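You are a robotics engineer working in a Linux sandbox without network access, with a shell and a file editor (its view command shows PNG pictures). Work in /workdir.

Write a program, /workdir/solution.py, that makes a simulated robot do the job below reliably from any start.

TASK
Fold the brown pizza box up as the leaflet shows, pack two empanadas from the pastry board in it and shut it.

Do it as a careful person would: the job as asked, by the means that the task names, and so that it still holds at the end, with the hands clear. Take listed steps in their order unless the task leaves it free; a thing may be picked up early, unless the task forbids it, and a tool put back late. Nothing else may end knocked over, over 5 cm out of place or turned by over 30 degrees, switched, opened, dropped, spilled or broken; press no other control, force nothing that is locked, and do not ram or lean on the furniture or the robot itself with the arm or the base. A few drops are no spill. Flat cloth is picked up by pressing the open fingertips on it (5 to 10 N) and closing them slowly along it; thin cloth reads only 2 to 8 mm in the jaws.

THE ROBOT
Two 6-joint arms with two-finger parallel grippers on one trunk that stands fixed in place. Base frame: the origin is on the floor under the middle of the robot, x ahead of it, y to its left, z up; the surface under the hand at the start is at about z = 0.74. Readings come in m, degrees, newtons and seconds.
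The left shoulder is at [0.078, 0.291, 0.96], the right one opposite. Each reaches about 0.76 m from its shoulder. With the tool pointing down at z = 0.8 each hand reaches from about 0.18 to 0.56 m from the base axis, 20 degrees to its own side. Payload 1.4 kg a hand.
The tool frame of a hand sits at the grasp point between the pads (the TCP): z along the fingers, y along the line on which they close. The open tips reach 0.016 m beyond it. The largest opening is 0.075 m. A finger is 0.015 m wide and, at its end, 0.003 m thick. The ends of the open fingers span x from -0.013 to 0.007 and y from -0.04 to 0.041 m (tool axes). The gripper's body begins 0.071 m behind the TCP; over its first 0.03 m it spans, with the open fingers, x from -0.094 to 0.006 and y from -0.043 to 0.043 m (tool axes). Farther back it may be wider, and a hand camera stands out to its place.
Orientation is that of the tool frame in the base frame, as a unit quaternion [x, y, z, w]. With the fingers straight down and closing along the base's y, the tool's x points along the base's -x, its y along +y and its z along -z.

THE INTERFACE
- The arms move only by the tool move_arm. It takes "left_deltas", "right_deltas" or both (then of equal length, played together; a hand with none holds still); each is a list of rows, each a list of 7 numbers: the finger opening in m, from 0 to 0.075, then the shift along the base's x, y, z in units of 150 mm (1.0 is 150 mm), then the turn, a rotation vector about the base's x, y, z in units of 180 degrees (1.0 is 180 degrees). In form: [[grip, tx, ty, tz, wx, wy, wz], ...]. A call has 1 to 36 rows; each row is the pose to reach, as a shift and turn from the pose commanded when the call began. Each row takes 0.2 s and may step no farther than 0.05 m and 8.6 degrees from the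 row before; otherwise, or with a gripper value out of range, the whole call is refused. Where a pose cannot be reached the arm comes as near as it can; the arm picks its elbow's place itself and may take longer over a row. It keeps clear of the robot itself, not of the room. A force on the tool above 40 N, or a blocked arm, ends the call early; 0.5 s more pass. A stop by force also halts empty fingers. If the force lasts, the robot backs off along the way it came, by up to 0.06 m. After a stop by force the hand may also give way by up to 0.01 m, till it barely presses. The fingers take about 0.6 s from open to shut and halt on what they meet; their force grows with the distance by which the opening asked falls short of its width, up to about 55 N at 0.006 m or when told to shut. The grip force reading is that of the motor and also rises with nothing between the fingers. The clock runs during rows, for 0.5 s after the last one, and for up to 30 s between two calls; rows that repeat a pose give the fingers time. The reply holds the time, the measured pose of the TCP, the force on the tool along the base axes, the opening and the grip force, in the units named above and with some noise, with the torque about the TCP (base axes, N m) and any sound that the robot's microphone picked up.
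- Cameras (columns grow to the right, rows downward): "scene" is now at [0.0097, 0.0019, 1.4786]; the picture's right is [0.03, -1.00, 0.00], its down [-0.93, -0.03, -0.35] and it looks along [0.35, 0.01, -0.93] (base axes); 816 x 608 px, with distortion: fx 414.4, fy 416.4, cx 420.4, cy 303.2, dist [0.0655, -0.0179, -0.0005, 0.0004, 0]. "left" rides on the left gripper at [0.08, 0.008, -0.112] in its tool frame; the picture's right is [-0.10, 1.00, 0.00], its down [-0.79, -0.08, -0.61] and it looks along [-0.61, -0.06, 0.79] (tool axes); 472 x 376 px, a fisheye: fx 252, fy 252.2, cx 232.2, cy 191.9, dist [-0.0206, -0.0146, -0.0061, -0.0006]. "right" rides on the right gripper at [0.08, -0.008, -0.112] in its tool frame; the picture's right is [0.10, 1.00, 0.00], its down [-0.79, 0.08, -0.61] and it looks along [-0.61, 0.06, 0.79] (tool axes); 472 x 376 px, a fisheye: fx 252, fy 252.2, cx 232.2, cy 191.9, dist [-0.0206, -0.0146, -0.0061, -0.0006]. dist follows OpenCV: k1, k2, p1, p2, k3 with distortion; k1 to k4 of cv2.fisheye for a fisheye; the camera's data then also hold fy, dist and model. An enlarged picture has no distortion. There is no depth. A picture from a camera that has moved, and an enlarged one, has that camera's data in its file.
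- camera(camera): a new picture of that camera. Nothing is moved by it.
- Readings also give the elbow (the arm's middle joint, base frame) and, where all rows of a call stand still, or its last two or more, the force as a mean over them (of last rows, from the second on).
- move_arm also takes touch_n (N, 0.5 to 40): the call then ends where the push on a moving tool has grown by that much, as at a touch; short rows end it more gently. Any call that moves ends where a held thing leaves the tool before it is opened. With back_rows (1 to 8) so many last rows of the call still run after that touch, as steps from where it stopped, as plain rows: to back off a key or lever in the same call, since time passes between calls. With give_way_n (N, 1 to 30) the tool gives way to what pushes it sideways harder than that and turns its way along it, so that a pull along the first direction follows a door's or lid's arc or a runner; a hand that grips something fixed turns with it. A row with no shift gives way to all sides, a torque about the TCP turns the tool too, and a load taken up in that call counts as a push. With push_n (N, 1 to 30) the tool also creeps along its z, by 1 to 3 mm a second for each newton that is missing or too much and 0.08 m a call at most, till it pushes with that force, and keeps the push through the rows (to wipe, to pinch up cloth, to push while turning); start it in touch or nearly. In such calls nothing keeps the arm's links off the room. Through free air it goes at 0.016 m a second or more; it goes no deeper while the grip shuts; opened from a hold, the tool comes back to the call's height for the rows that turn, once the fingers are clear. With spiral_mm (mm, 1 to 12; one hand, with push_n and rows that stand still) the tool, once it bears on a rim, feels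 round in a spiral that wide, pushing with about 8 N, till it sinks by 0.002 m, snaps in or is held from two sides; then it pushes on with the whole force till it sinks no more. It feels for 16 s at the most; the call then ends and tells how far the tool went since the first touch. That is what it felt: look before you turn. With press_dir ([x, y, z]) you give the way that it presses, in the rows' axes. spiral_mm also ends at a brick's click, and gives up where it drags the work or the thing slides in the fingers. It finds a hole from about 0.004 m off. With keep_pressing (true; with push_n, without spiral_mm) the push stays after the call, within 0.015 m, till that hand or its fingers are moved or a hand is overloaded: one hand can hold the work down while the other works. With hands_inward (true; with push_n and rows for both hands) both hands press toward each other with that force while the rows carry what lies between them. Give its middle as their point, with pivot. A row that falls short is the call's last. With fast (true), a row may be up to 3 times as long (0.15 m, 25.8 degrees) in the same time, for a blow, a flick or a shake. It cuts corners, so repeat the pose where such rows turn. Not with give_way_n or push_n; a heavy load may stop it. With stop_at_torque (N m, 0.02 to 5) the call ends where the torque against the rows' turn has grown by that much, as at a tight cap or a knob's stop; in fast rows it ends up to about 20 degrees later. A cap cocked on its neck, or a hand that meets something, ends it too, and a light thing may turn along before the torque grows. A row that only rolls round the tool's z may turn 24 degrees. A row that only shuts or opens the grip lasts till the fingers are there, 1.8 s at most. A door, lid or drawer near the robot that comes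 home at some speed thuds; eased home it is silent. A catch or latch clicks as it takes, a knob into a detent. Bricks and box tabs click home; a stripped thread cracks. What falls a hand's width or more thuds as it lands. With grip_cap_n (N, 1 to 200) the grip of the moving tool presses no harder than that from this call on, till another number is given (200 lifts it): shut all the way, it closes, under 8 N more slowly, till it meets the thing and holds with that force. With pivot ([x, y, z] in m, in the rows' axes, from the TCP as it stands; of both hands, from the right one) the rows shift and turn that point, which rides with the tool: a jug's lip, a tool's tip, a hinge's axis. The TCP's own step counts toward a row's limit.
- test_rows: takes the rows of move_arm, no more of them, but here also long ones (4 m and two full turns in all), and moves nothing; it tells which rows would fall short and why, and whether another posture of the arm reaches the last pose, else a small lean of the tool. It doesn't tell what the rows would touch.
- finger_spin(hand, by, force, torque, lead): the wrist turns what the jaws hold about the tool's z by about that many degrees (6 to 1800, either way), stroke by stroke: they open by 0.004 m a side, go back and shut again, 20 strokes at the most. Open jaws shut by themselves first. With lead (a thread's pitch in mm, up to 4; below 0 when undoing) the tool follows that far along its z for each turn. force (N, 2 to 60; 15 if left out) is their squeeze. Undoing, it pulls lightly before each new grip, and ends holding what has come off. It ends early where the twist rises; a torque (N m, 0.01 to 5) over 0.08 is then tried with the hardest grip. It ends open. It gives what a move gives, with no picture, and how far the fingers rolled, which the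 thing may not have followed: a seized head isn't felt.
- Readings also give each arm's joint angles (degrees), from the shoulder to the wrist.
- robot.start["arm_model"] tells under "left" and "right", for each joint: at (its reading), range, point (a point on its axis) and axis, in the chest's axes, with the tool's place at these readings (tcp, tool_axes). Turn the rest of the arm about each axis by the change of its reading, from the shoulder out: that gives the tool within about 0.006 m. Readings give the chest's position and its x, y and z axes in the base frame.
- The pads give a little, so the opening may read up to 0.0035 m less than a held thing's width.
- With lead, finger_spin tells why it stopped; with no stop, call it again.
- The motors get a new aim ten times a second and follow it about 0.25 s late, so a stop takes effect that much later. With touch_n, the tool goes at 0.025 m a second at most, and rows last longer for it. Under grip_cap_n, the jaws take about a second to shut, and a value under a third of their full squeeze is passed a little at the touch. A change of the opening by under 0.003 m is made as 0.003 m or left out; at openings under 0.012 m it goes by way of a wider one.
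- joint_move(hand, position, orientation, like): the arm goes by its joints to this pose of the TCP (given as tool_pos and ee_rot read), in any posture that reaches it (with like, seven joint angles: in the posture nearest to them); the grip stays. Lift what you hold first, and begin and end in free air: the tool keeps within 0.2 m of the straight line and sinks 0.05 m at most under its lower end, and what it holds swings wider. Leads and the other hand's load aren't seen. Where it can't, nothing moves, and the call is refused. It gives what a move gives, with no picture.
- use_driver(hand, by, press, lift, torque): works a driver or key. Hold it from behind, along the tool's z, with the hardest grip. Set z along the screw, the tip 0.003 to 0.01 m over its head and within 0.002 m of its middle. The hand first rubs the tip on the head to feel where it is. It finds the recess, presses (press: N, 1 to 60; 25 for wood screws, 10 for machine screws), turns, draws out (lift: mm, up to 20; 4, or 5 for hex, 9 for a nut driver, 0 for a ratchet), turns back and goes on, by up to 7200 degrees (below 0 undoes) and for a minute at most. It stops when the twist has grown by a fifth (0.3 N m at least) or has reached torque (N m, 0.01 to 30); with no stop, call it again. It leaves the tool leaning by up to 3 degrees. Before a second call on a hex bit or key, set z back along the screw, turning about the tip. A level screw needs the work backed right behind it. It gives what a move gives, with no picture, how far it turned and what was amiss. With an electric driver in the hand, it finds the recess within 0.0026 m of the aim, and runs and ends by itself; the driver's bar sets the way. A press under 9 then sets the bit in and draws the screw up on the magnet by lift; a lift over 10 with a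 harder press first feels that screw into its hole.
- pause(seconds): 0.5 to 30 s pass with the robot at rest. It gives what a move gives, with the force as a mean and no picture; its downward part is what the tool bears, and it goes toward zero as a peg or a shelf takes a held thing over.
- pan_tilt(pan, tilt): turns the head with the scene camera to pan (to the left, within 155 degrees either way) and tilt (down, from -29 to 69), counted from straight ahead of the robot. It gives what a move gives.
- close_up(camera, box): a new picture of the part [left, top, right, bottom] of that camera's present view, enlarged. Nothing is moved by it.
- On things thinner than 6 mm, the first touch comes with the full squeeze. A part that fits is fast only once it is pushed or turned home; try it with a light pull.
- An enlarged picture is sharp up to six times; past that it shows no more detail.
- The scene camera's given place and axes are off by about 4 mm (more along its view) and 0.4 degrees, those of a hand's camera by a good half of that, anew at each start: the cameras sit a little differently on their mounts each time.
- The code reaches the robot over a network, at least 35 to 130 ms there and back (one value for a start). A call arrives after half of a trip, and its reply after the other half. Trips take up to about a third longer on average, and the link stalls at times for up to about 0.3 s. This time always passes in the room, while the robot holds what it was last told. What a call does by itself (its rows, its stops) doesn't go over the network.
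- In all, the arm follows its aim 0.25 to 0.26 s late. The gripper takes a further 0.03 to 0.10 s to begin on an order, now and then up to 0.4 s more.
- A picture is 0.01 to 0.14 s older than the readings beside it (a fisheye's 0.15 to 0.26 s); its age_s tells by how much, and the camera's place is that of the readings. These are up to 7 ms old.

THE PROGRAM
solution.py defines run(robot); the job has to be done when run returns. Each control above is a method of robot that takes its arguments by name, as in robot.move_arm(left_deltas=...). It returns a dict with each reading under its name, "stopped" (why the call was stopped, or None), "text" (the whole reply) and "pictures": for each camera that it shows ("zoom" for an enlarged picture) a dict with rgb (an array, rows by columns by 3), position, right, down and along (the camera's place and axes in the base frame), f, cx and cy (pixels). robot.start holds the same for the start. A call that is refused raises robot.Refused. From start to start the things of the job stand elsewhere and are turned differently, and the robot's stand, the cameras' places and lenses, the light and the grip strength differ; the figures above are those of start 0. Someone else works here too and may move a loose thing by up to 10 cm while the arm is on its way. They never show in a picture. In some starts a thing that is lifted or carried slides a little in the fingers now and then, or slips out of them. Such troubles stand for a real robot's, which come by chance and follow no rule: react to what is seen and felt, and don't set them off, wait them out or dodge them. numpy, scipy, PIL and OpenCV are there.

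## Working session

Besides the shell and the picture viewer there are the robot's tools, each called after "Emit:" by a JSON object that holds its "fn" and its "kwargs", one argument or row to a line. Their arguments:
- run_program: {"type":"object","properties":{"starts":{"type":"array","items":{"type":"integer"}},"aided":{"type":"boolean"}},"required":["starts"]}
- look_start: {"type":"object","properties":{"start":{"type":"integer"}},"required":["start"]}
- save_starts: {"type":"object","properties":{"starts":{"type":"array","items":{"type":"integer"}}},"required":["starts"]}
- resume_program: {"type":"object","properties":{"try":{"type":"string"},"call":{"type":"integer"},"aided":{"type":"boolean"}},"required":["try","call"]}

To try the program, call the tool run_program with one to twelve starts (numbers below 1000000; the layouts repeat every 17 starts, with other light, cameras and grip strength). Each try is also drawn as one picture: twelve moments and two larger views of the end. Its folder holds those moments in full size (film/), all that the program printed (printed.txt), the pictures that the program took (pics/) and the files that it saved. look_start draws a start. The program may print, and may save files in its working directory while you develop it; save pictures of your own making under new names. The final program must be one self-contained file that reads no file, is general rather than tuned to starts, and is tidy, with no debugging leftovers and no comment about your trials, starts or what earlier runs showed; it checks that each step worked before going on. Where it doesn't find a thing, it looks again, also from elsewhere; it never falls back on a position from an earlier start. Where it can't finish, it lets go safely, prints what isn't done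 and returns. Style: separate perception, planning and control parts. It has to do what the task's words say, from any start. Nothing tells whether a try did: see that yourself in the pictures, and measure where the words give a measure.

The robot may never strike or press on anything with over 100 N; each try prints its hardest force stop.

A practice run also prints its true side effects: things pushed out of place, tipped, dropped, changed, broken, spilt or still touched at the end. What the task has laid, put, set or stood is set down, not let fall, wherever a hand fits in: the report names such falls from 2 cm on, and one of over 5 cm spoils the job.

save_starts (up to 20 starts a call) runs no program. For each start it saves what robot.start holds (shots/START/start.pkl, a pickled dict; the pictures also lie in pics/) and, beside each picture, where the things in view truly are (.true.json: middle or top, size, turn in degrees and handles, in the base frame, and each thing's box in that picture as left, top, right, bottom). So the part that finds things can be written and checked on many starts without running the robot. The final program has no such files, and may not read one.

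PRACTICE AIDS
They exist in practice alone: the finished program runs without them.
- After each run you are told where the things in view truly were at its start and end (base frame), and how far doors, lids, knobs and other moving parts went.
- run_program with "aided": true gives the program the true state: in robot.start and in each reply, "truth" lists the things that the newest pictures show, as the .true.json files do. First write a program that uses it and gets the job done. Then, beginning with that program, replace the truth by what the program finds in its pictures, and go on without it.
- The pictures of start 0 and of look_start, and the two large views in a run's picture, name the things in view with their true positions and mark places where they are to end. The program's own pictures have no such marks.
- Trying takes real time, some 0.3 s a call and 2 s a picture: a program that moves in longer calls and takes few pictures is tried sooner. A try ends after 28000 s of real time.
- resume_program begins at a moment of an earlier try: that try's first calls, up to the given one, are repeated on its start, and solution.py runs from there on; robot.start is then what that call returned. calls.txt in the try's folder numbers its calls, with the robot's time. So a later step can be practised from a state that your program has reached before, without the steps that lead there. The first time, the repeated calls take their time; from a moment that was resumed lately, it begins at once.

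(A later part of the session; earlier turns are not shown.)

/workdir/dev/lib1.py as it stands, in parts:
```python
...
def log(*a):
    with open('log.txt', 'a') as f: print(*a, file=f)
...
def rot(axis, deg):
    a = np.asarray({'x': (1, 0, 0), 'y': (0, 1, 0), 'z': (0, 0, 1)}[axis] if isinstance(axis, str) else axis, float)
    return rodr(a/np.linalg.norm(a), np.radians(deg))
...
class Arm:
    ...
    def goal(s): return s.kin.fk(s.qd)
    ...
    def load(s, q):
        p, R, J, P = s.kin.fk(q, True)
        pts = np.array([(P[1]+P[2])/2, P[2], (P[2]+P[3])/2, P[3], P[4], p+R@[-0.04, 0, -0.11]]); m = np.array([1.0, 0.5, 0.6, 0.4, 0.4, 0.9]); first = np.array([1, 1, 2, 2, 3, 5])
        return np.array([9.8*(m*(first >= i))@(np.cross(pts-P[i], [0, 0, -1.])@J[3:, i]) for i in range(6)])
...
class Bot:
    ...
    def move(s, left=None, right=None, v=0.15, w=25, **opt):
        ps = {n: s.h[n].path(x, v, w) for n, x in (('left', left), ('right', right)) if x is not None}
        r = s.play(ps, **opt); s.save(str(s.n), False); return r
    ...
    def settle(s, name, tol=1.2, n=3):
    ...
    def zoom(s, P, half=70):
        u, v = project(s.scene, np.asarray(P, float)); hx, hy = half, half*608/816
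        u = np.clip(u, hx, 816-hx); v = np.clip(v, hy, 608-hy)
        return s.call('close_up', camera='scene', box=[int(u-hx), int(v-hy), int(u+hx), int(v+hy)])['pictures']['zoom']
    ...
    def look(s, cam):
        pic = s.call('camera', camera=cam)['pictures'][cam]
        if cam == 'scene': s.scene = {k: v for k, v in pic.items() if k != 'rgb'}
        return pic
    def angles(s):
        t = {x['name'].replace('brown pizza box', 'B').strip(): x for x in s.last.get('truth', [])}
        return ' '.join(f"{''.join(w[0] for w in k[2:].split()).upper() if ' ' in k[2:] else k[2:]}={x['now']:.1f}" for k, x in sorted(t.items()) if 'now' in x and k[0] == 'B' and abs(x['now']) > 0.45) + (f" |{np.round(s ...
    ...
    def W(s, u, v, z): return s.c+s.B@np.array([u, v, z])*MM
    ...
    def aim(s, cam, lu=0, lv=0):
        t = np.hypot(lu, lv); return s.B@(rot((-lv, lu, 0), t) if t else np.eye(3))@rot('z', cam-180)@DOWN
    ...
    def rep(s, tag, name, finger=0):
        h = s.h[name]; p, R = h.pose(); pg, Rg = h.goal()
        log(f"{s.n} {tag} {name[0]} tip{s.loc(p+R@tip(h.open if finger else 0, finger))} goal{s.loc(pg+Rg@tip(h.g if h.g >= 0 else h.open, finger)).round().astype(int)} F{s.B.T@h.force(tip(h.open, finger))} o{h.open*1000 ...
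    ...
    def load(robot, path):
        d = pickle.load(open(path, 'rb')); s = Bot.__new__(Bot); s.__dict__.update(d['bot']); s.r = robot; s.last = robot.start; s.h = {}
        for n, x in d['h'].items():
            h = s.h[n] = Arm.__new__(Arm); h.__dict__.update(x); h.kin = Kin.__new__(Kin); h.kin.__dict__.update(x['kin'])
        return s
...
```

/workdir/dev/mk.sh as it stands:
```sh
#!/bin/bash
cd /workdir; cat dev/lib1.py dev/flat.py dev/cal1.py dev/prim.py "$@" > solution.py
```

```bash
cd /workdir/dev; cat flat.py; cat cal1.py; cat e11.py; echo; cat e12.py; cat sheet.py; cat dry.py; cat ../runs/019_start16/log.txt; cat ../runs/018_start16/log.txt; cat ../runs/017_start16/log.txt
```

```text
HALF = [(0,-167.6),(27.1,-167.6),(29.2,-170.6),(60.4,-170.6),(62.3,-167.6),(75.9,-167.6),(79,-119.7),(83,-119.7),None,(84.3,-120),(84.3,-129.2),(112.6,-129.2),(122.4,-109.5),(122.4,-73.6),(124.7,-73.6),(124.7,73.6),(122.4,73.6),(122.4,103.4),(112.6,123.2),(84.3,123.2),None,(84.5,127.3),(91.3,131.3),(98.5,139.3),(105.5,149.8),(112,164.2),(112,241.5),(77.3,254.8),(77.3,262.5),(72.3,262.5),(60.4,296.3),(0,296.3)]
def outline_samples(step=4.):
    P,N,E=[],[],[]
    for i,(a,b) in enumerate(zip(HALF[:-1],HALF[1:])):
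        if a is None or b is None: continue
        a,b=np.array(a,float),np.array(b,float); L=np.linalg.norm(b-a)
        if L<7: continue
        t=(b-a)/L; n=np.array([t[1],-t[0]]); k=max(1,int((L-4)/step))
        for d in 2+(L-4)*(np.arange(k)+.5)/k:
            for s in (1,-1):
                p=a+t*d; P.append([s*p[0]/1000,p[1]/1000,0.0]); N.append([s*n[0],n[1],0]); E.append(i)
    return np.array(P),np.array(N),np.array(E)
def card_image(rgb):
    f=rgb.astype(np.float32)
    return np.sqrt(f[...,1]+4)
def sample(img,x,y): return cv2.remap(img,x.astype(np.float32),y.astype(np.float32),cv2.INTER_LINEAR,borderMode=cv2.BORDER_REPLICATE)
def find_edges(img,cam,P,N,reach):
    uv=np.stack(project(cam,P),1); e=1e-3
    t=np.stack(project(cam,P+e*np.cross([0,0,1.],N)),1)-uv; t/=np.linalg.norm(t,axis=1)[:,None]
    n=np.stack([t[:,1],-t[:,0]],1); n*=np.sign(((np.stack(project(cam,P+e*N),1)-uv)*n).sum(1))[:,None]
    s=np.arange(-reach-1,reach+1.01,.5)
    prof=sum(sample(img,uv[:,:1]+n[:,:1]*s+k*t[:,:1],uv[:,1:]+n[:,1:]*s+k*t[:,1:]) for k in (-1,0,1))/3
    g=prof[:,:-4]-prof[:,4:]; s=s[2:-2]
    j=np.clip(np.argmax(g*(1-0.3*np.abs(s)/reach),1),1,len(s)-2); i=np.arange(len(j))
    a,b,c=g[i,j-1],g[i,j],g[i,j+1]; off=np.clip(0.5*(a-c)/np.minimum(a-2*b+c,-1e-6),-1,1)
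    d=s[j]+0.5*off; H,W=img.shape
    ok=(b>0.8)&(uv[:,0]>4)&(uv[:,1]>4)&(uv[:,0]<W-5)&(uv[:,1]<H-5)&((P-cam['position'])@np.asarray(cam['along'])>0.02)
    return uv+n*d[:,None],n,ok,b
def fit_pose(rgb,cam,R,c,dof=6,reaches=(20,12,8,4,3,2),mask=None):
    """Pose (R,c) of the blank's top face in the frame of cam's given data."""
    img=cv2.GaussianBlur(card_image(rgb),(0,0),0.7); P0,N0,E=outline_samples()
    idx=[0,1,5] if dof==3 else list(range(6))
    for reach in reaches:
        q,n,ok,b=find_edges(img,cam,P0@R.T+c,N0@R.T,reach)
        if mask is not None: ok&=sample(mask.astype(np.float32),q[:,:1],q[:,1:])[:,0]<0.01
        for it in range(4):
            P=P0@R.T+c; res=((q-np.stack(project(cam,P),1))*n).sum(1); J=[]
            for k in idx:
                d=np.eye(3)[k] if k<3 else np.cross(np.eye(3)[k-3],P-c)
                J.append(((np.stack(project(cam,P+1e-5*d),1)-np.stack(project(cam,P),1))*n).sum(1)/1e-5)
            J=np.array(J).T; w=ok/(1+(res/max(0.4,reach/(3+2*it)))**2)**2
            x=np.zeros(6); x[idx]=np.linalg.solve((J.T*w)@J+np.eye(len(idx))*10,(J.T*w)@res)
            c=c+x[:3]; R=Rot.from_rotvec(x[3:]).as_matrix()@R
    inl=ok&(np.abs(res)<1)
    return R,c,dict(n=int(inl.sum()),rms=float(np.sqrt(np.mean(res[inl]**2))),res=res,inl=inl,E=E,P=P,J=J)
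def coarse(rgb,cam,R,c):
    img=cv2.GaussianBlur(card_image(rgb),(0,0),1.5); P0,N0,E=outline_samples(8); best=(-1e9,)
    o=np.asarray(cam['position']); P=P0@R.T+c; N=N0@R.T
    ui=np.stack(project(cam,P-0.004*N),1); uo=np.stack(project(cam,P+0.004*N),1); m=np.array([cam['cx'],cam['cy']])
    for a in np.arange(-8,8.1,2):
        M=rot('z',a)[:2,:2]
        for dx in range(-32,33,3):
            dy=np.arange(-32,33,3)[:,None]; A=(ui-m)@M.T+m; B=(uo-m)@M.T+m
            s=np.clip(sample(img,A[:,0]+dx+0*dy,A[:,1]+dy)-sample(img,B[:,0]+dx+0*dy,B[:,1]+dy),-1,2).sum(1)
            if s.max()>best[0]: best=(s.max(),a,dx,dy[s.argmax(),0])
    _,a,dx,dy=best
    Q=rexp(np.array(cam['along'])*np.radians(a)+np.array(cam['down'])*dx/cam['f']-np.array(cam['right'])*dy/cam['f'])
    return Q@R,o+Q@(c-o)
def observe(b,name):
    h=b.h[name]; cam=b.look(name); c0=b.W(0,0,3); R0=b.B
    R,c=coarse(cam['rgb'],cam,R0,c0); R,c,i=fit_pose(cam['rgb'],cam,R,c,6,(8,6,4,3,2))
    Q=R0@R.T; h.obs.append(dict(q=h.q.copy(),side=h.side.copy(),p=c0+Q@(h.p-c),R=Q@h.R,n=i['n']))
def calibrate(h):
    pri=np.r_[[0.04]*6,[0.002]*3,[0.004]*3]
    def res(x):
        out=[]
        for o in h.obs:
            p,R=h.kin.fk(o['q']+x[:6]-PLAY*o['side']); p=p+R@x[6:9]; R=R@rexp(x[9:12])
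            out.append(np.r_[(o['p']-p)*1000,np.degrees(rvec(o['R']@R.T))*3])
        return np.array(out)
    x=least_squares(lambda x:np.r_[res(x).ravel(),0.7*x/pri],np.zeros(12),x_scale=pri).x
    h.qd=h.qd+x[:6]-h.off; h.off=x[:6]; h.mount=x[6:9]
    log(h.name,'off',np.degrees(h.off),'mount',h.mount*1000,'rms',res(x).std(0),[o['n'] for o in h.obs])
PARK={'left':[0.3,0.45,0.95],'right':[0.3,-0.3,0.95]}
def begin(robot):
    b=Bot(robot); T={t['name']:t for t in robot.start['truth']}; t=T['brown pizza box']
    b.c=np.r_[t['centre'][:2],TABLE]; b.B=rot('z',t['yaw'])
    b.move(left=[(PARK['left'],DOWN)],right=[(PARK['right'],DOWN)])
    for name,poses in (('left',[((-20,40,90),90,0,20),((20,20,70),170,-10,0),((-40,0,70),240,0,0),((0,60,80),130,-20,10)]),('right',[((-20,-50,90),140,0,-25),((-10,-30,70),200,-15,-25),((-40,-60,70),290,-10,-20),((-20,-80,80),230,-20,-20)])):
        for uvz,cam,lu,lv in poses:
            b.move(**{name:[b.at(uvz,b.aim(cam,lu,lv),0.075)]}); b.settle(name,n=1); observe(b,name)
        calibrate(b.h[name]); b.move(**{name:[(b.h[name].goal()[0]+[0,0,0.04],),(PARK[name],DOWN)]})
    return b
def run(robot):
    b=Bot.load(robot,'/workdir/runs/009_start16/ck_cal.pkl')
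    RH=b.aim(150,0,15)
    R=b.aim(180,0,-12); fB=1 if (b.B.T@R[:,1])[1]<0 else -1; g=0.05; u=-98
    b.move(left=[b.at((-98,60,70),RH),b.at((-98,60,10),RH)],right=[b.at((u,-132,80),R,g,fB),b.at((u,-132,8),R,g,fB)])
    b.settle('right')
    b.move(left=[b.at((-98,60,3),RH,n=2),b.at((-98,60,3),RH,n=3,F=(0,0,-15))],right=[b.at((u,-132,0),R,g,fB,3),b.at((u,-132,0),R,g,fB,2,(0,0,-1.5))],v=0.03); b.rep('hold','left'); b.rep('down','right',fB)
    b.move(right=[b.at((u,-127,1),R,g,fB,3,(0,6,-2)),b.at((u,-127,1),R,g,fB,3,(0,6,0))]); b.rep('push','right',fB)
    for ph in (5,10,15,22,30,40):
        c,s=np.cos(np.radians(ph)),np.sin(np.radians(ph))
        b.move(right=[b.at((u,-73.5-53.5*c,1+53.5*s),R,g,fB,3,(0,5*c+2*s,-5*s+2*c))]); b.rep(f'ph{ph}','right',fB)
    b.look('right')
    b.move(right=[b.at((u,-125,20),R,g,fB)],v=0.06); b.look('right'); b.rep('back','right',fB)
    for v,z in ((-95,25),(-77,28),(-55,28),(-35,16)):
        b.move(right=[b.at((u,v,z),R,g,fB,F=(0,2,0))],v=0.06); b.look('right'); b.rep('push','right',fB)
        b.move(right=[b.at((u,max(v-40,-130),22),R,g,fB)],v=0.06); b.rep('back','right',fB)
        b.call('pause',seconds=4); b.rep('4s','right',fB)
    b.move(left=[b.at((-98,60,70),RH)],right=[b.at((u,-120,100),R,g,fB)]); b.look('right'); b.rep('up','right',fB)
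    b.move(right=[(PARK['right'],DOWN)])
    R0=b.aim(90,0,0); fB=1 if (b.B.T@R0[:,1])[0]>0 else -1
    a=26; g=0.075; v=-10; F=(0,0,-25)
    def tilt(t): return b.B@rot('y',-t)@b.B.T@R0
    def rep(t): b.rep(t+'A','left',-fB); b.rep(t+'B','left',fB)
    b.move(left=[b.at((81.5-a,v,70),tilt(-2.5),g,-fB),b.at((81.5-a,v,10),tilt(-2.5),g,-fB)]); b.settle('left')
    b.move(left=[b.at((81.5-a,v,3),tilt(-2.5),g,-fB,3),b.at((81.5-a,v,3),tilt(-2.5),g,-fB,4,F)]); rep('down'); b.hzoom('left',b.W(100,v,0),90)
    b.move(left=[b.at((81.5-a+2,v,3),tilt(-2.5),0.067,-fB,1,F,-1),(None,None,None,6)],grip_cap_n=16); b.hzoom('left',b.W(100,v,0),90); rep('shut')
    a=np.clip(b.h['left'].open*1000-43.2,12,26)
    for ph in (4,10,20,35,50):
        x=a+43.2*np.cos(np.radians(ph)); zz=43.2*np.sin(np.radians(ph)); g=np.hypot(x,zz)*MM
        b.move(left=[b.at((81.5-a,v,3),tilt(np.degrees(np.arctan2(zz-3,x))),g,-fB,4,F,-1)]); b.hzoom('left',b.W(100,v,0),90); b.rep(f'{ph}B','left',fB)
    b.move(left=[b.at((81.5-a-8,v,8),b.h['left'].goal()[1],0.075,-fB,5)]); b.look('left'); b.rep(f'rel','left',-fB)
    b.call('pause',seconds=5); b.rep('5s','left',-fB)

def run(robot):
    b=Bot.load(robot,'/workdir/runs/009_start16/ck_cal.pkl')
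    R0=b.aim(90,0,0); fB=1 if (b.B.T@R0[:,1])[0]>0 else -1
    def tilt(t): return b.B@rot('y',-t)@b.B.T@R0
    def rep(t): b.rep(t+'A','left',-fB); b.rep(t+'B','left',fB)
    def sync(): b.look('left'); b.c=np.r_[b.tbox['centre'][:2],TABLE]
    v=-10; F=(0,0,-25)
    for phs in ((5,10),(6,12,20,30,40)):
        a=26; g=0.075
        b.move(left=[b.at((81.5-a,v,30),tilt(-2.5),g,-fB),b.at((81.5-a,v,10),tilt(-2.5),g,-fB)]); b.settle('left')
        b.move(left=[b.at((81.5-a,v,3),tilt(-2.5),g,-fB,3),b.at((81.5-a,v,3),tilt(-2.5),g,-fB,4,F)])
        b.move(left=[b.at((81.5-a+2,v,3),tilt(-2.5),0.067,-fB,1,F,-1),(None,None,None,6)],grip_cap_n=18); b.hzoom('left',b.W(120,v,0),40); rep('shut')
        a=np.clip(b.h['left'].open*1000-43.2,12,26)
        for ph in phs:
            x=a+43.2*np.cos(np.radians(ph)); zz=43.2*np.sin(np.radians(ph)); g=np.hypot(x,zz)*MM
            b.move(left=[b.at((81.5-a,v,3),tilt(np.degrees(np.arctan2(zz-3,x))),g,-fB,3,F,-1)]); b.hzoom('left',b.W(120,v,zz),40); b.rep(f'{ph}B','left',fB)
        b.move(left=[(None,None,0.075,3),b.at((81.5-a-3,v,12),b.h['left'].goal()[1],0.075,-fB,4)]); sync(); b.rep(f'rel','left',-fB)
    b.move(left=[b.at((60,v,70),R0,0.075,-fB)])
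    RH=b.aim(150,0,20)
    R=b.aim(180,0,-12); fB=1 if (b.B.T@R[:,1])[1]<0 else -1; g=0.03; u=-98
    b.move(left=[b.at((-98,70,70),RH),b.at((-98,70,10),RH)],right=[b.at((u,-132,80),R,g,fB),b.at((u,-132,8),R,g,fB)])
    b.settle('right')
    b.move(left=[b.at((-98,70,3),RH,n=2),b.at((-98,70,3),RH,n=3,F=(0,0,-15))],right=[b.at((u,-132,0),R,g,fB,3),b.at((u,-132,0),R,g,fB,2,(0,0,-1.5))],v=0.03)
    b.move(right=[b.at((u,-127,1),R,g,fB,3,(0,6,-2)),b.at((u,-127,1),R,g,fB,3,(0,6,0))]+[b.at((u,-73.5-53.5*c,1+53.5*s),R,g,fB,2,(0,5*c+2*s,-5*s+2*c)) for c,s in ((np.cos(p),np.sin(p)) for p in np.radians([10,20,30,45]))]); b.rep('push','right',fB)
    b.move(right=[b.at((u,-135,38),R,g,fB),b.at((u,-135,6),R,0.06,fB)],v=0.08); b.rep('back','right',fB); g=0.06
    last=(-125,6)
    for v,z in ((-100,24),(-75,28),(-57,28),(-45,24),(-35,14)):
        b.move(right=[b.at((u,*last),R,g,fB),b.at((u,v,z),R,g,fB,F=(0,1.5,0))],v=0.06); b.rep('push','right',fB)
        last=(v-28,min(z,18) if v>-90 else 12)
        b.move(right=[b.at((u,v-20,z+4 if v>-60 else z),R,g,fB),b.at((u,*last),R,g,fB)],v=0.06); b.look('right'); b.rep('back','right',fB)
    b.move(left=[b.at((-98,70,70),RH)],right=[b.at((u,-120,100),R,g,fB)]); b.call('pause',seconds=20); b.look('right'); b.rep('up','right',fB)
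import sys,glob,numpy as np
from PIL import Image,ImageDraw
# sheet.py run cols width [patterns...]
run=sorted(glob.glob(f'/workdir/runs/{sys.argv[1]}*'))[-1]; cols=int(sys.argv[2]); W=int(sys.argv[3])
fs=sorted(glob.glob(run+'/pics/*.png'))
fs=[f for f in fs if not f.split('/')[-1].startswith('000_')]
if len(sys.argv)>4:
    a=sys.argv[4:]
    if ':' in a[0]:
        lo,hi=a[0].split(':'); fs=[f for f in fs if int(lo or 0)<=int(f.split('/')[-1].split('_')[0])<=int(hi or 9999)]
        if len(a)>1: fs=[f for f in fs if any(x in f.split('/')[-1] for x in a[1:])]
    else: fs=[f for f in fs if any(x in f.split('/')[-1] for x in a)]
H=int(W*0.75); rows=(len(fs)+cols-1)//cols
S=Image.new('RGB',(W*cols,H*rows))
for i,f in enumerate(fs):
    im=Image.open(f).convert('RGB')
    a=np.array(im).astype(float); g=min(2.0,235/np.percentile(a,99)); im=Image.fromarray((255*np.clip(a*max(g,1)/255,0,1)**0.85).astype('u1'))
    k=min(W/im.width,H/im.height); im=im.resize((int(im.width*k),int(im.height*k)),Image.LANCZOS)
    ImageDraw.Draw(im).text((3,3),f.split('/')[-1][:-4],fill='yellow'); S.paste(im,(i%cols*W,i//cols*H))
S.save('/workdir/pics/s.png'); print(len(fs),S.size)
import sys,pickle,json,os,numpy as np
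st=int(sys.argv[1]); os.makedirs('/tmp/dry',exist_ok=True); src=open('/workdir/solution.py').read(); os.chdir('/tmp/dry'); open('log.txt','w')
G={}; exec(compile(src,'solution.py','exec'),G); Rot=G['Rot']
start=pickle.load(open(f'/workdir/shots/{st}/start.pkl','rb')); start['truth']=json.load(open(f'/workdir/shots/{st}/pics/000_scene.true.json'))['things']
class Fake:
    Refused=Exception
    def __init__(s): s.start=start; s.t=0; s.n=0
    def reply(s,b):
        r=dict(start); r['text']=''; r['truth']=start['truth']
        for n,h in b.h.items():
            q=h.qd-h.off+G['PLAY']*h.side; p,R=h.kin.fk(q); r[n+'_tool_pos']=p; r[n+'_ee_rot']=Rot.from_matrix(R).as_quat(); r[n+'_joint angles']=np.insert(np.degrees(q),2,0); r[n+'_opening']=h.g
        r['pictures']=dict(start['pictures'],zoom=start['pictures']['scene']); return r
    def __getattr__(s,name):
        def f(**k):
            b=sys._getframe(1).f_locals['s']; s.n+=1
            if name=='move_arm': s.t+=0.6+0.2*len(k.get('left_deltas') or k['right_deltas'])
            return s.reply(b)
        return f
G['observe']=lambda *a,**k:None; G['calibrate']=lambda *a,**k:None; G['DRY']=True
f=Fake(); G['run'](f); print('dry ok',f.n,'calls',round(f.t),'s')
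24 hold r tip[-16.4 -57.5  -7.7] goal[-10 -50   3] F[ -0.2  -1.2 -19.6] o0/42  |[0 0 1]-6,0
27 lift l tip[-64.5  31.   44.1] goal[-112   45   33] F[-0.8  0.3  1.6] o45/0  |[ 2 -1  1]-7,0
28 back l tip[-133.8   46.8    3.7] goal[-133   45    3] F[ 0.5 -0.2 -2.1] o45/0  |[ 2 -1  1]-7,0
29 l l tip[-111.9   47.1    8.3] goal[-111   45    8] F[ 0.7 -0.2 -2. ] o45/0  |[ 2 -1  1]-7,0
30 under l tip[-56.3  38.2  37.2] goal[-82  45  29] F[ 0.4  0.3 -0.6] o45/0  |[ 2 -1  1]-7,0
31 over l tip[-53.1  42.7   3.2] goal[-51  45   8] F[ 0.4  0.2 -4.3] o45/0  |[ 2 -1  1]-7,0
32 f l tip[-31.1  42.7   7.6] goal[-29  45  12] F[ 0.8  0.3 -4.3] o45/0  |[ 2 -1  1]-7,0
33 leave l tip[-94.9  46.4  73. ] goal[-96  45  73] F[-0.3 -0.2  0.6] o45/0  |[ 2 -1  1]-7,0
34 sync [389. 151. 740.] -7.0  |[0 0 1]-7,0
30 shutA l tip[ 58.6 -10.9   1. ] goal[ 59 -10   3] F[ -0.2  -0.1 -24.1] o65/15  |[ 2 -1  1]-6,0
30 shutB l tip[123.3 -12.4  -1.5] goal[123 -10   0] F[  5.9   0.7 -23.9] o65/15  |[ 2 -1  1]-6,0
32 5B l tip[122.9 -12.6   1.1] goal[124 -10   4] F[  6.1   1.  -23.7] o64/14 RS=4.0 |[ 2 -1  1]-6,0
34 10B l tip[122.4 -12.3   5.1] goal[124 -10   8] F[  5.9   1.1 -23.6] o64/15 RS=9.6 |[ 2 -1  1]-6,0
36 rel l tip[55.9 -9.7 11.2] goal[55 -9 12] F[-0.5 -0.2  0.5] o75/0  |[0 0 2]-6,0
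43 shutA l tip[59.7 -8.9  0.8] goal[ 59 -10   3] F[  0.   -0.2 -24.1] o64/15  |[2 0 1]-6,0
43 shutB l tip[123.2  -9.9  -2.1] goal[123 -10   0] F[  6.    0.5 -23.7] o64/15  |[2 0 1]-6,0
45 6B l tip[122.8  -9.6   2. ] goal[125 -10   5] F[  5.7   0.8 -23.6] o64/14 RS=5.8 |[2 0 1]-6,0
47 12B l tip[122.   -9.3   6.1] goal[124 -10   9] F[  5.9   0.9 -23.5] o63/14 RS=11.4 |[2 0 1]-6,0
49 20B l tip[119.9  -9.3  12.1] goal[123 -10  15] F[  5.9   1.1 -23.5] o62/15 RS=19.8 |[2 0 1]-6,0
51 30B l tip[107.6  -8.8  14.4] goal[114 -10  20] F[  4.6   1.  -22.8] o49/0 RS=8.5 |[ 1 -1  1]-6,0
53 40B l tip[83.1 -8.   8.3] goal[ 99 -10  21] F[  4.    1.2 -22.8] o24/0 RS=8.5 |[ 3 -1  1]-6,0
55 rel l tip[58.3 -8.   8.3] goal[ 61 -11  12] F[-0.3 -0.4  1.5] o75/0 RS=8.5 |[0 0 2]-7,0
60 push r tip[ -93.6 -113.3   37.2] goal[ -98 -111   39] F[-0.4  4.8 -1.7] o30/2 LFE=37.4 RS=8.5 |[0 0 1]-6,0
61 back r tip[ -96.1 -137.5    4.8] goal[ -98 -135    6] F[-0.4  0.   0.5] o59/0 LFE=13.6 RS=8.5 |[0 0 2]-6,0
62 push r tip[ -95.8 -111.1   23.8] goal[ -98 -100   24] F[-0.7  3.2 -1. ] o59/1 LFE=40.5 RS=8.5 |[0 0 2]-7,0
64 back r tip[-101.8 -131.8    6.7] goal[ -98 -128   12] F[ 0.5 -0.2  2.3] o59/0 LFE=17.1 RS=8.5 |[0 0 2]-7,0
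65 push r tip[-96.7 -81.1  28.8] goal[-98 -75  28] F[-0.8  2.9 -0.8] o59/0 LFE=74.7 RS=8.5 |[0 0 2]-6,0
67 back r tip[ -99.8 -104.6   18.6] goal[ -98 -103   18] F[ 0.   0.3 -0.3] o59/1 LFE=47.3 RS=8.5 |[0 0 2]-6,0
68 push r tip[-93.1 -54.7  26.9] goal[-98 -57  28] F[-0.5  1.1  0.6] o59/0 LFE=126.8 RS=8.5 |[0 0 2]-6,0
70 back r tip[-99.2 -85.   19. ] goal[-98 -85  18] F[ 0.   0.1 -0.3] o59/0 LFE=68.0 RS=8.5 |[0 0 2]-6,0
71 push r tip[-93.5 -41.3  25.4] goal[-98 -45  24] F[-0.6  1.1 -0.1] o59/0 LFE=145.7 RS=8.5 |[0 0 2]-6,0
73 back r tip[-100.4  -75.7   17.9] goal[-98 -73  18] F[ 0.3  0.3 -0.2] o59/0 LFE=80.2 RS=8.5 |[0 0 2]-6,0
74 push r tip[-95.2 -35.1  12.5] goal[-98 -35  14] F[-0.2  0.9  0.7] o59/0 LFE=167.2 RS=8.5 |[1 0 2]-6,0
76 back r tip[-98.9 -61.6  16.2] goal[-98 -63  14] F[ 0.1  0.  -0.7] o59/0 LFE=133.0 RS=8.5 |[1 0 2]-6,0
79 up r tip[ -98.  -119.4   98.7] goal[ -98 -120  100] F[ 0.2 -0.2  0.5] o59/0 LFE=87.6 RS=8.5 |[1 0 2]-6,0
28 hold l tip[-97.6  60.2   2.5] goal[-98  60   3] F[ -0.1  -0.1 -14.5] o0/42  |[0 0 2]-6,0
28 down r tip[ -96.7 -131.1    0.5] goal[ -98 -132    0] F[-0.2  0.1 -1.6] o49/0  |[0 0 2]-6,0
29 push r tip[ -94.6 -124.5    1.7] goal[ -98 -127    1] F[-0.3  5.6  0.1] o50/2  |[0 0 2]-6,0
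30 ph5 r tip[ -94.  -124.4    8.8] goal[ -98 -127    6] F[-0.4  5.2  0.3] o50/3 LFE=5.9 |[0 0 2]-6,0
31 ph10 r tip[ -93.8 -124.3   11.7] goal[ -98 -126   10] F[-0.4  5.2  0.6] o50/3 LFE=9.0 |[0 0 2]-6,0
32 ph15 r tip[ -94.  -123.3   15.9] goal[ -98 -125   15] F[-0.4  5.   0.5] o50/3 LFE=13.8 |[0 0 2]-6,0
33 ph22 r tip[ -94.1 -121.7   22.5] goal[ -98 -123   21] F[-0.3  5.3 -0.6] o50/2 LFE=20.5 |[0 0 2]-6,0
34 ph30 r tip[ -94.1 -117.5   31.4] goal[ -98 -120   28] F[-0.4  5.5 -2.2] o49/2 LFE=30.6 |[0 0 1]-6,0
35 ph40 r tip[ -94.1 -112.    39.6] goal[ -98 -114   35] F[-0.5  5.1 -3.1] o49/2 LFE=40.9 |[0 0 1]-6,0
38 back r tip[ -98.9 -123.4   21.1] goal[ -98 -125   20] F[-0.   0.  -0.3] o49/0 LFE=17.5 |[0 0 2]-6,0
40 push r tip[-92.  -79.1  30.9] goal[-98 -95  25] F[-0.3  0.4 -0.6] o49/0 LFE=15.2 |[0 0 2]-6,0
41 back r tip[ -99.2 -127.8   21.5] goal[ -98 -130   22] F[ 0.2 -0.2  0.5] o49/0 LFE=15.2 |[0 0 2]-6,0
42 4s r tip[ -99.2 -127.8   21.6] goal[ -98 -130   22] F[ 0.2 -0.2  0.4] o49/0 LFE=15.2 |[0 0 2]-6,0
44 push r tip[-93.  -61.4  34.1] goal[-98 -77  28] F[-0.4  0.1 -0.4] o49/0 LFE=15.2 |[0 0 2]-6,0
45 back r tip[ -99.2 -114.9   22.1] goal[ -98 -117   22] F[ 0.3 -0.2  0.1] o49/0 LFE=15.2 |[0 0 2]-6,0
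46 4s r tip[ -99.  -114.9   22.1] goal[ -98 -117   22] F[ 0.2 -0.2  0.1] o49/0 LFE=15.2 |[0 0 2]-6,0
48 push r tip[-93.9 -47.3  34.7] goal[-98 -55  28] F[-0.1  1.6 -1.7] o49/0 LFE=15.2 |[0 0 2]-6,0
49 back r tip[-98.9 -93.7  22.2] goal[-98 -95  22] F[ 0.2  0.1 -0.1] o49/0 LFE=15.2 |[0 0 2]-6,0
50 4s r tip[-98.8 -93.4  22.4] goal[-98 -95  22] F[ 0.2  0.  -0.2] o49/0 LFE=15.2 |[0 0 2]-6,0
STOP None ['right hand out of reach, approached as far as the arm can: row 6 (row 6: the arm would meet the other arm; short by 0.003 m and 0.0 degrees)']
52 push r tip[-95.6 -52.   26.2] goal[-96 -53  26] F[0.1 2.  0. ] o48/0 LFE=15.2 |[0 0 2]-6,0
53 back r tip[-98.2 -51.4   9.9] goal[-98 -75  22] F[ 0.6 -4.7  7.5] o49/0 LFE=15.2 |[0 0 2]-6,0
54 4s r tip[-97.9 -51.    9.9] goal[-98 -75  22] F[ 0.5 -4.8  7.6] o49/0 LFE=15.2 |[0 0 2]-6,0
56 up r tip[-101.7  -95.3   87.4] goal[ -98 -120  100] F[ 0.6 -5.3  8.5] o49/0 LFE=15.2 |[0 0 2]-6,0
62 downA l tip[ 56.3 -10.9   0.3] goal[ 55 -10   3] F[ -0.1  -0.3 -24.1] o75/0 LFE=15.2 |[0 0 1]-6,0
62 downB l tip[131.  -11.5  -2.7] goal[130 -10   0] F[  6.8   0.5 -23.7] o75/0 LFE=15.2 |[0 0 1]-6,0
65 shutA l tip[ 59.3 -10.5   1.2] goal[ 59 -10   3] F[ -0.2  -0.2 -24.2] o64/13 LFE=15.2 |[ 2 -1  1]-6,0
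65 shutB l tip[123.2 -11.7  -1.2] goal[123 -10   0] F[  5.9   0.6 -23.9] o64/13 LFE=15.2 |[ 2 -1  1]-6,0
67 4B l tip[123.2 -11.8   0.5] goal[125 -10   3] F[  6.1   0.9 -23.8] o64/13 LFE=15.2 RS=2.9 |[ 2 -1  1]-6,0
69 10B l tip[122.5 -11.5   4.9] goal[124 -10   8] F[  6.    1.  -23.7] o64/11 LFE=15.2 RS=9.0 |[ 2 -1  1]-6,0
71 20B l tip[116.7 -10.8  11.1] goal[120 -10  14] F[  5.7   1.1 -23.5] o58/0 LFE=15.2 RS=2.6 |[ 2 -1  1]-6,0
73 35B l tip[84.4 -9.5  9. ] goal[102 -10  19] F[  4.8   1.5 -24.1] o27/0 LFE=15.2 RS=2.6 |[ 2 -1  1]-6,0
75 50B l tip[55.8 -8.4 -0.9] goal[ 86 -10  18] F[  4.6   2.1 -24.7] o0/6 LFE=15.2 RS=2.6 |[ 3 -1  1]-6,0
77 rel l tip[50.3 -7.5  6.6] goal[ 53 -10   8] F[-0.3 -0.4  0.3] o75/0 LFE=15.2 RS=2.6 |[-6  1  2]-6,0
78 5s l tip[49.  -7.   6.8] goal[ 53 -10   8] F[ 0.3 -0.4 -0.4] o75/0 LFE=15.2 RS=2.6 |[-6  1  2]-6,0
```

View /workdir/start0/pics/000_scene.png

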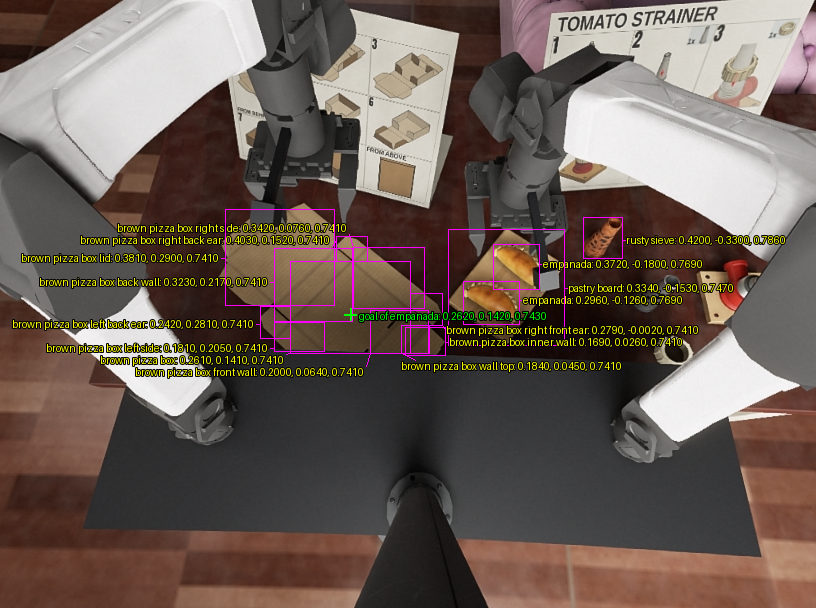

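```bash
cd /workdir/dev; cat > prim.py <<'EOF'
def sync(b,cam='scene',P=(0,40,20)):
    if cam=='scene': pic=b.zoom(b.W(*P),95)
    else: pic=b.look(cam)
    T={t['name']:t for t in b.last['truth']}; t=b.tbox
    ax=[np.array(T[k]['pivot']) for k in ('brown pizza box front wall','brown pizza box back wall') if k in T]
    b.c=np.r_[t['centre'][:2],TABLE]; b.B=rot('z',t['yaw'])
    if len(ax)==2: d=ax[1]-ax[0]; b.B=rot('z',(t['yaw']+np.degrees(np.arctan2(-d[0],d[1])))/2)
    log(b.n,'sync',b.c*1000,t['yaw'],b.angles()); return pic
def side_of(b,R,n): return 1 if R[:,1]@(b.B@np.r_[n[0],n[1],0])>0 else -1
def press(b,uv,R,N,z=3,top=70):
    return [b.at((*uv,top),R),b.at((*uv,z+8),R),b.at((*uv,z),R,n=2),b.at((*uv,z),R,n=3,F=(0,0,-N))]
def rise(b,name,dz=70):
    p,R=b.h[name].goal(); return [(p,R,None,2),(p+[0,0,dz*MM],R)]
def cs(d): return np.cos(np.radians(d)),np.sin(np.radians(d))
class Flap:
    def __init__(s,b,name,c,n,L,R,g=0.075): s.b,s.name,s.c,s.n,s.L,s.R,s.g=b,name,np.array(c,float),np.array(n,float),L,R,g; s.f=side_of(b,R,n)
    def tilt(s,t): return rot(s.b.B@np.cross(np.r_[s.n,0],[0,0,1]),t)@s.R
    def at(s,x,z,n=None,F=(0,0),t=0): return s.b.at((*(s.c+s.n*x),z),s.tilt(t),s.g,s.f,n,(*(s.n*F[0]),F[1]))
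    def inner(s,x,z,t,g,n=None,N=0,cmd=None): return s.b.at((*(s.c+s.n*x),z),s.tilt(t),g,-s.f,n,(0,0,-N),cmd)
    def arc(s,ph,r,radial,tang,n=2,dz=0,t=0):
        c,k=cs(ph); return s.at(r*c,1.5+r*k+dz,n,(-radial*c-tang*k,-radial*k+tang*c),t)
    def go(s,tag,wps,**k): s.b.move(**{s.name:wps},**k); s.b.rep(tag,s.name,s.f)
    def pinch(s,cap=15,phs=(10,22,34,45),N=25,top=70,rows=2):
        b,L=s.b,s.L; a=69-L
        b.move(**{s.name:[s.inner(-a,top,-2.5,.075),s.inner(-a,10,-2.5,.075)]}); b.settle(s.name)
        b.move(**{s.name:[s.inner(-a,3,-2.5,.075,3),s.inner(-a,3,-2.5,.075,4,N)]})
        s.go('shut',[s.inner(-a+2,3,-2.5,.067,1,N,-1),(None,None,None,4)],grip_cap_n=cap)
        a=np.clip(b.h[s.name].open*1000-L,a-12,a); w=[]
        for ph in phs:
            c,k=cs(ph); x,z=a+L*c,L*k; t=np.degrees(np.arctan2(z-3,x)); w.append(s.inner(-a,3,t,np.hypot(x,z)*MM,rows,N,-1))
        s.go('roll',w)
        s.go('rel',[(None,None,0.075,2),s.inner(-a,10,t*.7,.075,3),s.at(L+7,22,3),s.at(L+7,4,3)])
    def fold(s,T=3,last=172,t=0,step=False):
        L=s.L; r=0.72*L
        w=[s.at(L+3,2,2,(0,0),t),s.at(L*.97,2,3,(-6,0),t),s.arc(30,L,6,T*.6,3,-9,t),s.arc(48,L,4,T*.8,2,-10,t),s.arc(68,L,2,T*.8,2,-12,t),s.arc(90,r,0,T,2,0,t),
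           s.arc(115,r,0,T,3,0,t),s.arc(140,r,0,T*1.2,3,0,t),s.arc(160,r,0,T*1.5,2,2,t),s.arc(last,r,0,T*2.5,2,2,t)]
        if step:
            s.go('under',w[:2])
            for i,x in enumerate(w[2:]): s.go(f'f{i}',[x])
        else: s.go('fold',w+[(None,None,None,2)])
    def leave(s,t=0):
        L=s.L; s.go('leave',[s.arc(150,.72*L,0,1,2,0,t),s.arc(110,.72*L,0,0,3,0,t),s.at(12,.8*L,3,t=t),s.at(14,L+30,t=t)])
EOF
cat > e14.py <<'EOF'
def run(robot):
    b=Bot.load(robot,'/workdir/runs/009_start16/ck_cal.pkl')
    RH=b.aim(180,-10,-32)
    for k,sg in enumerate((1,-1)):
        f=Flap(b,'left',(81.5*sg,45),(sg,0),43.2,b.aim(90,0,0))
        f.pinch(cap=15,phs=(10,22,34,45) if sg>0 else (10,22,34)); sync(b,'left')
        if k==0: b.move(right=press(b,(0,-55),RH,22)); b.rep('hold','right')
        f.fold(step=k==0); f.leave(); sync(b,'left')
    b.move(left=[b.at((0,150,150),b.aim(90))]); sync(b)
EOF
./mk.sh dev/e14.py; python3 dry.py 16
```

```text
dry ok 29 calls 55 s
```

Emit:
{"fn": "resume_program", "kwargs": {
  "try": "runs/009_start16",
  "call": 23,
  "aided": true
}}

```text
start 16: the program ran to its end; ended at 116 s after 33 calls; force stops 0; side effects: empanada box is still touched; picture: runs/020_start16/film.png
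truly, at the start (base frame, m): brown pizza box middle [0.387, 0.152, 0.741], turned -6.0 degrees; empanada middle [0.333, -0.188, 0.769], turned 117.0 degrees; brown pizza box inside top [0.387, 0.153, 0.743], turned -6.0 degrees; empanada middle [0.41, -0.136, 0.769], turned 129.0 degrees; pastry board middle [0.372, -0.162, 0.747], turned 124.0 degrees; brown pizza box left side middle [0.285, 0.163, 0.741], turned to 0.0 degrees (shut 90.0, open 0.0); brown pizza box left front ear middle [0.274, 0.063, 0.741], turned to -0.0 degrees (shut 90.0, open 0.0); brown pizza box front wall middle [0.377, 0.054, 0.741], turned to -0.0 degrees (shut 90.0, open 0.0); brown pizza box wall top middle [0.374, 0.029, 0.741], turned to -0.0 degrees (shut 90.0, open 0.0); brown pizza box inner wall middle [0.372, 0.005, 0.741], turned to 0.0 degrees (shut 90.0, open 0.0); brown pizza box left back ear middle [0.295, 0.26, 0.741], turned to 0.0 degrees (shut 90.0, open 0.0); brown pizza box back wall middle [0.398, 0.249, 0.741], turned to -0.0 degrees (shut 90.0, open 0.0); brown pizza box right side middle [0.49, 0.141, 0.741], turned to 0.0 degrees (shut 90.0, open 0.0); brown pizza box right front ear middle [0.479, 0.041, 0.741], turned to -0.0 degrees (shut 90.0, open 0.0); brown pizza box right back ear middle [0.5, 0.238, 0.741], turned to 0.0 degrees (shut 90.0, open 0.0); brown pizza box left lid wing middle [0.315, 0.354, 0.741], turned to 0.0 degrees (shut 90.0, open 0.0)
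truly, at the end (base frame, m): brown pizza box middle [0.394, 0.151, 0.741], turned -11.0 degrees; empanada middle [0.333, -0.188, 0.769], turned 117.0 degrees; brown pizza box inside top [0.395, 0.153, 0.743], turned -11.0 degrees; empanada middle [0.41, -0.136, 0.769], turned 129.0 degrees; brown pizza box front wall middle [0.376, 0.055, 0.742], turned to 0.0 degrees (shut 90.0, open 0.0); brown pizza box wall top middle [0.371, 0.03, 0.742], turned to -0.0 degrees (shut 90.0, open 0.0); brown pizza box inner wall middle [0.367, 0.006, 0.742], turned to -0.0 degrees (shut 90.0, open 0.0); brown pizza box right front ear middle [0.468, 0.035, 0.759], turned to 0.0 degrees (shut 90.0, open 0.0); brown pizza box left front ear middle [0.277, 0.071, 0.751], turned to 0.0 degrees (shut 90.0, open 0.0); brown pizza box right side middle [0.487, 0.133, 0.759], turned to 52.7 degrees (shut 90.0, open 0.0); brown pizza box left side middle [0.295, 0.17, 0.751], turned to 26.5 degrees (shut 90.0, open 0.0); brown pizza box back wall middle [0.413, 0.248, 0.741], turned to 0.0 degrees (shut 90.0, open 0.0); brown pizza box lid middle [0.43, 0.339, 0.741], turned to -0.0 degrees (shut 90.0, open 0.0); brown pizza box right back ear middle [0.506, 0.229, 0.759], turned to 0.0 degrees (shut 90.0, open 0.0); brown pizza box left back ear middle [0.314, 0.266, 0.751], turned to 0.0 degrees (shut 90.0, open 0.0); brown pizza box right lid wing middle [0.523, 0.324, 0.742], turned to 0.0 degrees (shut 90.0, open 0.0)
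truly, parts that move: brown pizza box left side turns from 90 (shut) to 0 (open) degrees: 0 at the start, 0 to 35.3 on the way, 26.5 at the end; brown pizza box left front ear turns from 90 (shut) to 0 (open) degrees: -0 at the start, -0 to -0 on the way, 0 at the end; brown pizza box front wall turns from 90 (shut) to 0 (open) degrees: -0 at the start, -0 to 0.1 on the way, 0 at the end; brown pizza box wall top turns from 90 (shut) to 0 (open) degrees: -0 at the start, -0 to -0 on the way, -0 at the end; brown pizza box inner wall turns from 90 (shut) to 0 (open) degrees: 0 at the start, 0 to 0 on the way, -0 at the end; brown pizza box left back ear turns from 90 (shut) to 0 (open) degrees: 0 at the start, 0 to 0.1 on the way, 0 at the end; brown pizza box back wall turns from 90 (shut) to 0 (open) degrees: -0 at the start, -0 to 0.1 on the way, 0 at the end; brown pizza box right side turns from 90 (shut) to 0 (open) degrees: 0 at the start, 0 to 97.5 on the way, 52.7 at the end
```

```bash
cd /workdir; cat runs/020_start16/log.txt; python3 dev/sheet.py 020 3 440
```

```text
29 shut l tip[124.1  44.7  -1.9] goal[124  45   0] F[  6.    0.5 -24. ] o65/10  |[ 2 -1  1]-6,0
30 roll l tip[107.   46.7  23.5] goal[112  45  30] F[  4.    1.1 -21.4] o56/5 RS=42.8 |[ 2 -1  1]-6,0
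31 rel l tip[127.5  43.9   3.5] goal[132  45   4] F[ 0.2  0.1 -0.2] o74/0 RS=16.2 |[-1 -1  1]-6,0
32 sync [386. 151. 740.] -6.0 RS=16.2 |[0 0 1]-6,0
33 hold r tip[ -6.5 -61.2  -7.3] goal[  0 -55   3] F[ -0.2  -1.  -19.5] o0/42 RS=16.2 |[0 0 1]-6,0
34 under l tip[118.2  45.3   4.3] goal[123  45   2] F[-5.   0.7 -1.4] o75/3 RS=18.9 |[0 0 1]-6,0
35 f0 l tip[116.7  44.7  12.3] goal[119  45  14] F[-6.1  0.2 -0.8] o75/3 RS=30.0 |[0 0 1]-6,0
36 f1 l tip[111.3  45.   20.3] goal[110  45  24] F[-4.7  0.1  0.1] o75/3 RS=42.9 |[0 0 1]-6,0
37 f2 l tip[101.1  45.5  27.8] goal[98 45 30] F[-3.5  0.1  0.4] o75/2 RS=58.2 |[0 0 1]-6,0
38 f3 l tip[84.2 45.6 34.5] goal[81 45 33] F[-2.7  0.4 -0.5] o75/2 RS=82.9 |[0 0 1]-6,0
39 f4 l tip[76.3 45.5 34.3] goal[68 45 30] F[-3.2  0.2 -2. ] o75/3 RS=93.5 |[0 0 1]-6,0
40 f5 l tip[74.4 43.9 29.9] goal[58 45 21] F[-3.2  0.3 -4.1] o75/2 RS=97.5 |[0 0 1]-6,0
41 f6 l tip[76.1 41.5 21.8] goal[52 45 14] F[-3.8  0.1 -3.8] o75/2 RS=95.9 |[0 0 1]-6,0
42 f7 l tip[76.6 39.5 11.9] goal[51 45  8] F[-4.3 -0.2 -4.5] o75/2 RS=95.7 |[-1  0  1]-6,0
43 leave l tip[96.3 42.7 73.5] goal[95 45 73] F[ 0.1  0.5 -0.1] o74/0 RS=52.8 |[-1  0  1]-6,0
44 sync [385. 151. 740.] -6.0 RS=52.8 |[0 0 1]-6,0
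48 shut l tip[-131.2   44.3   -1.5] goal[-125   45    0] F[ -6.3  -0.6 -23.4] o67/14 RS=52.8 |[0 0 1]-6,0
49 roll l tip[-118.3   43.9   22.9] goal[-118   45   24] F[ -5.7  -0.1 -23.8] o63/12 LS=35.3 RS=52.8 |[0 0 1]-6,0
50 rel l tip[-133.2   45.     3.7] goal[-132   45    4] F[0.1 0.  0.4] o75/0 LS=12.5 RS=52.8 |[0 0 1]-6,0
51 sync [385. 151. 740.] -6.0 LS=12.5 RS=52.8 |[0 0 1]-6,0
52 fold l tip[-107.8   55.    17.5] goal[-51  45   8] F[  5.3   0.1 -11.1] o75/0 LS=33.2 RS=52.7 |[9 1 1]-11,0
53 leave l tip[-95.3  44.5  72.2] goal[-96  45  73] F[-0.1 -0.   0.8] o75/0 LS=26.5 RS=52.7 |[9 1 1]-11,0
54 sync [394. 151. 740.] -11.0 LS=26.5 RS=52.7 |[0 0 1]-11,0
56 sync [394. 151. 740.] -11.0 LS=26.5 RS=52.7 |[0 0 1]-11,0
5 (1320, 660)
```

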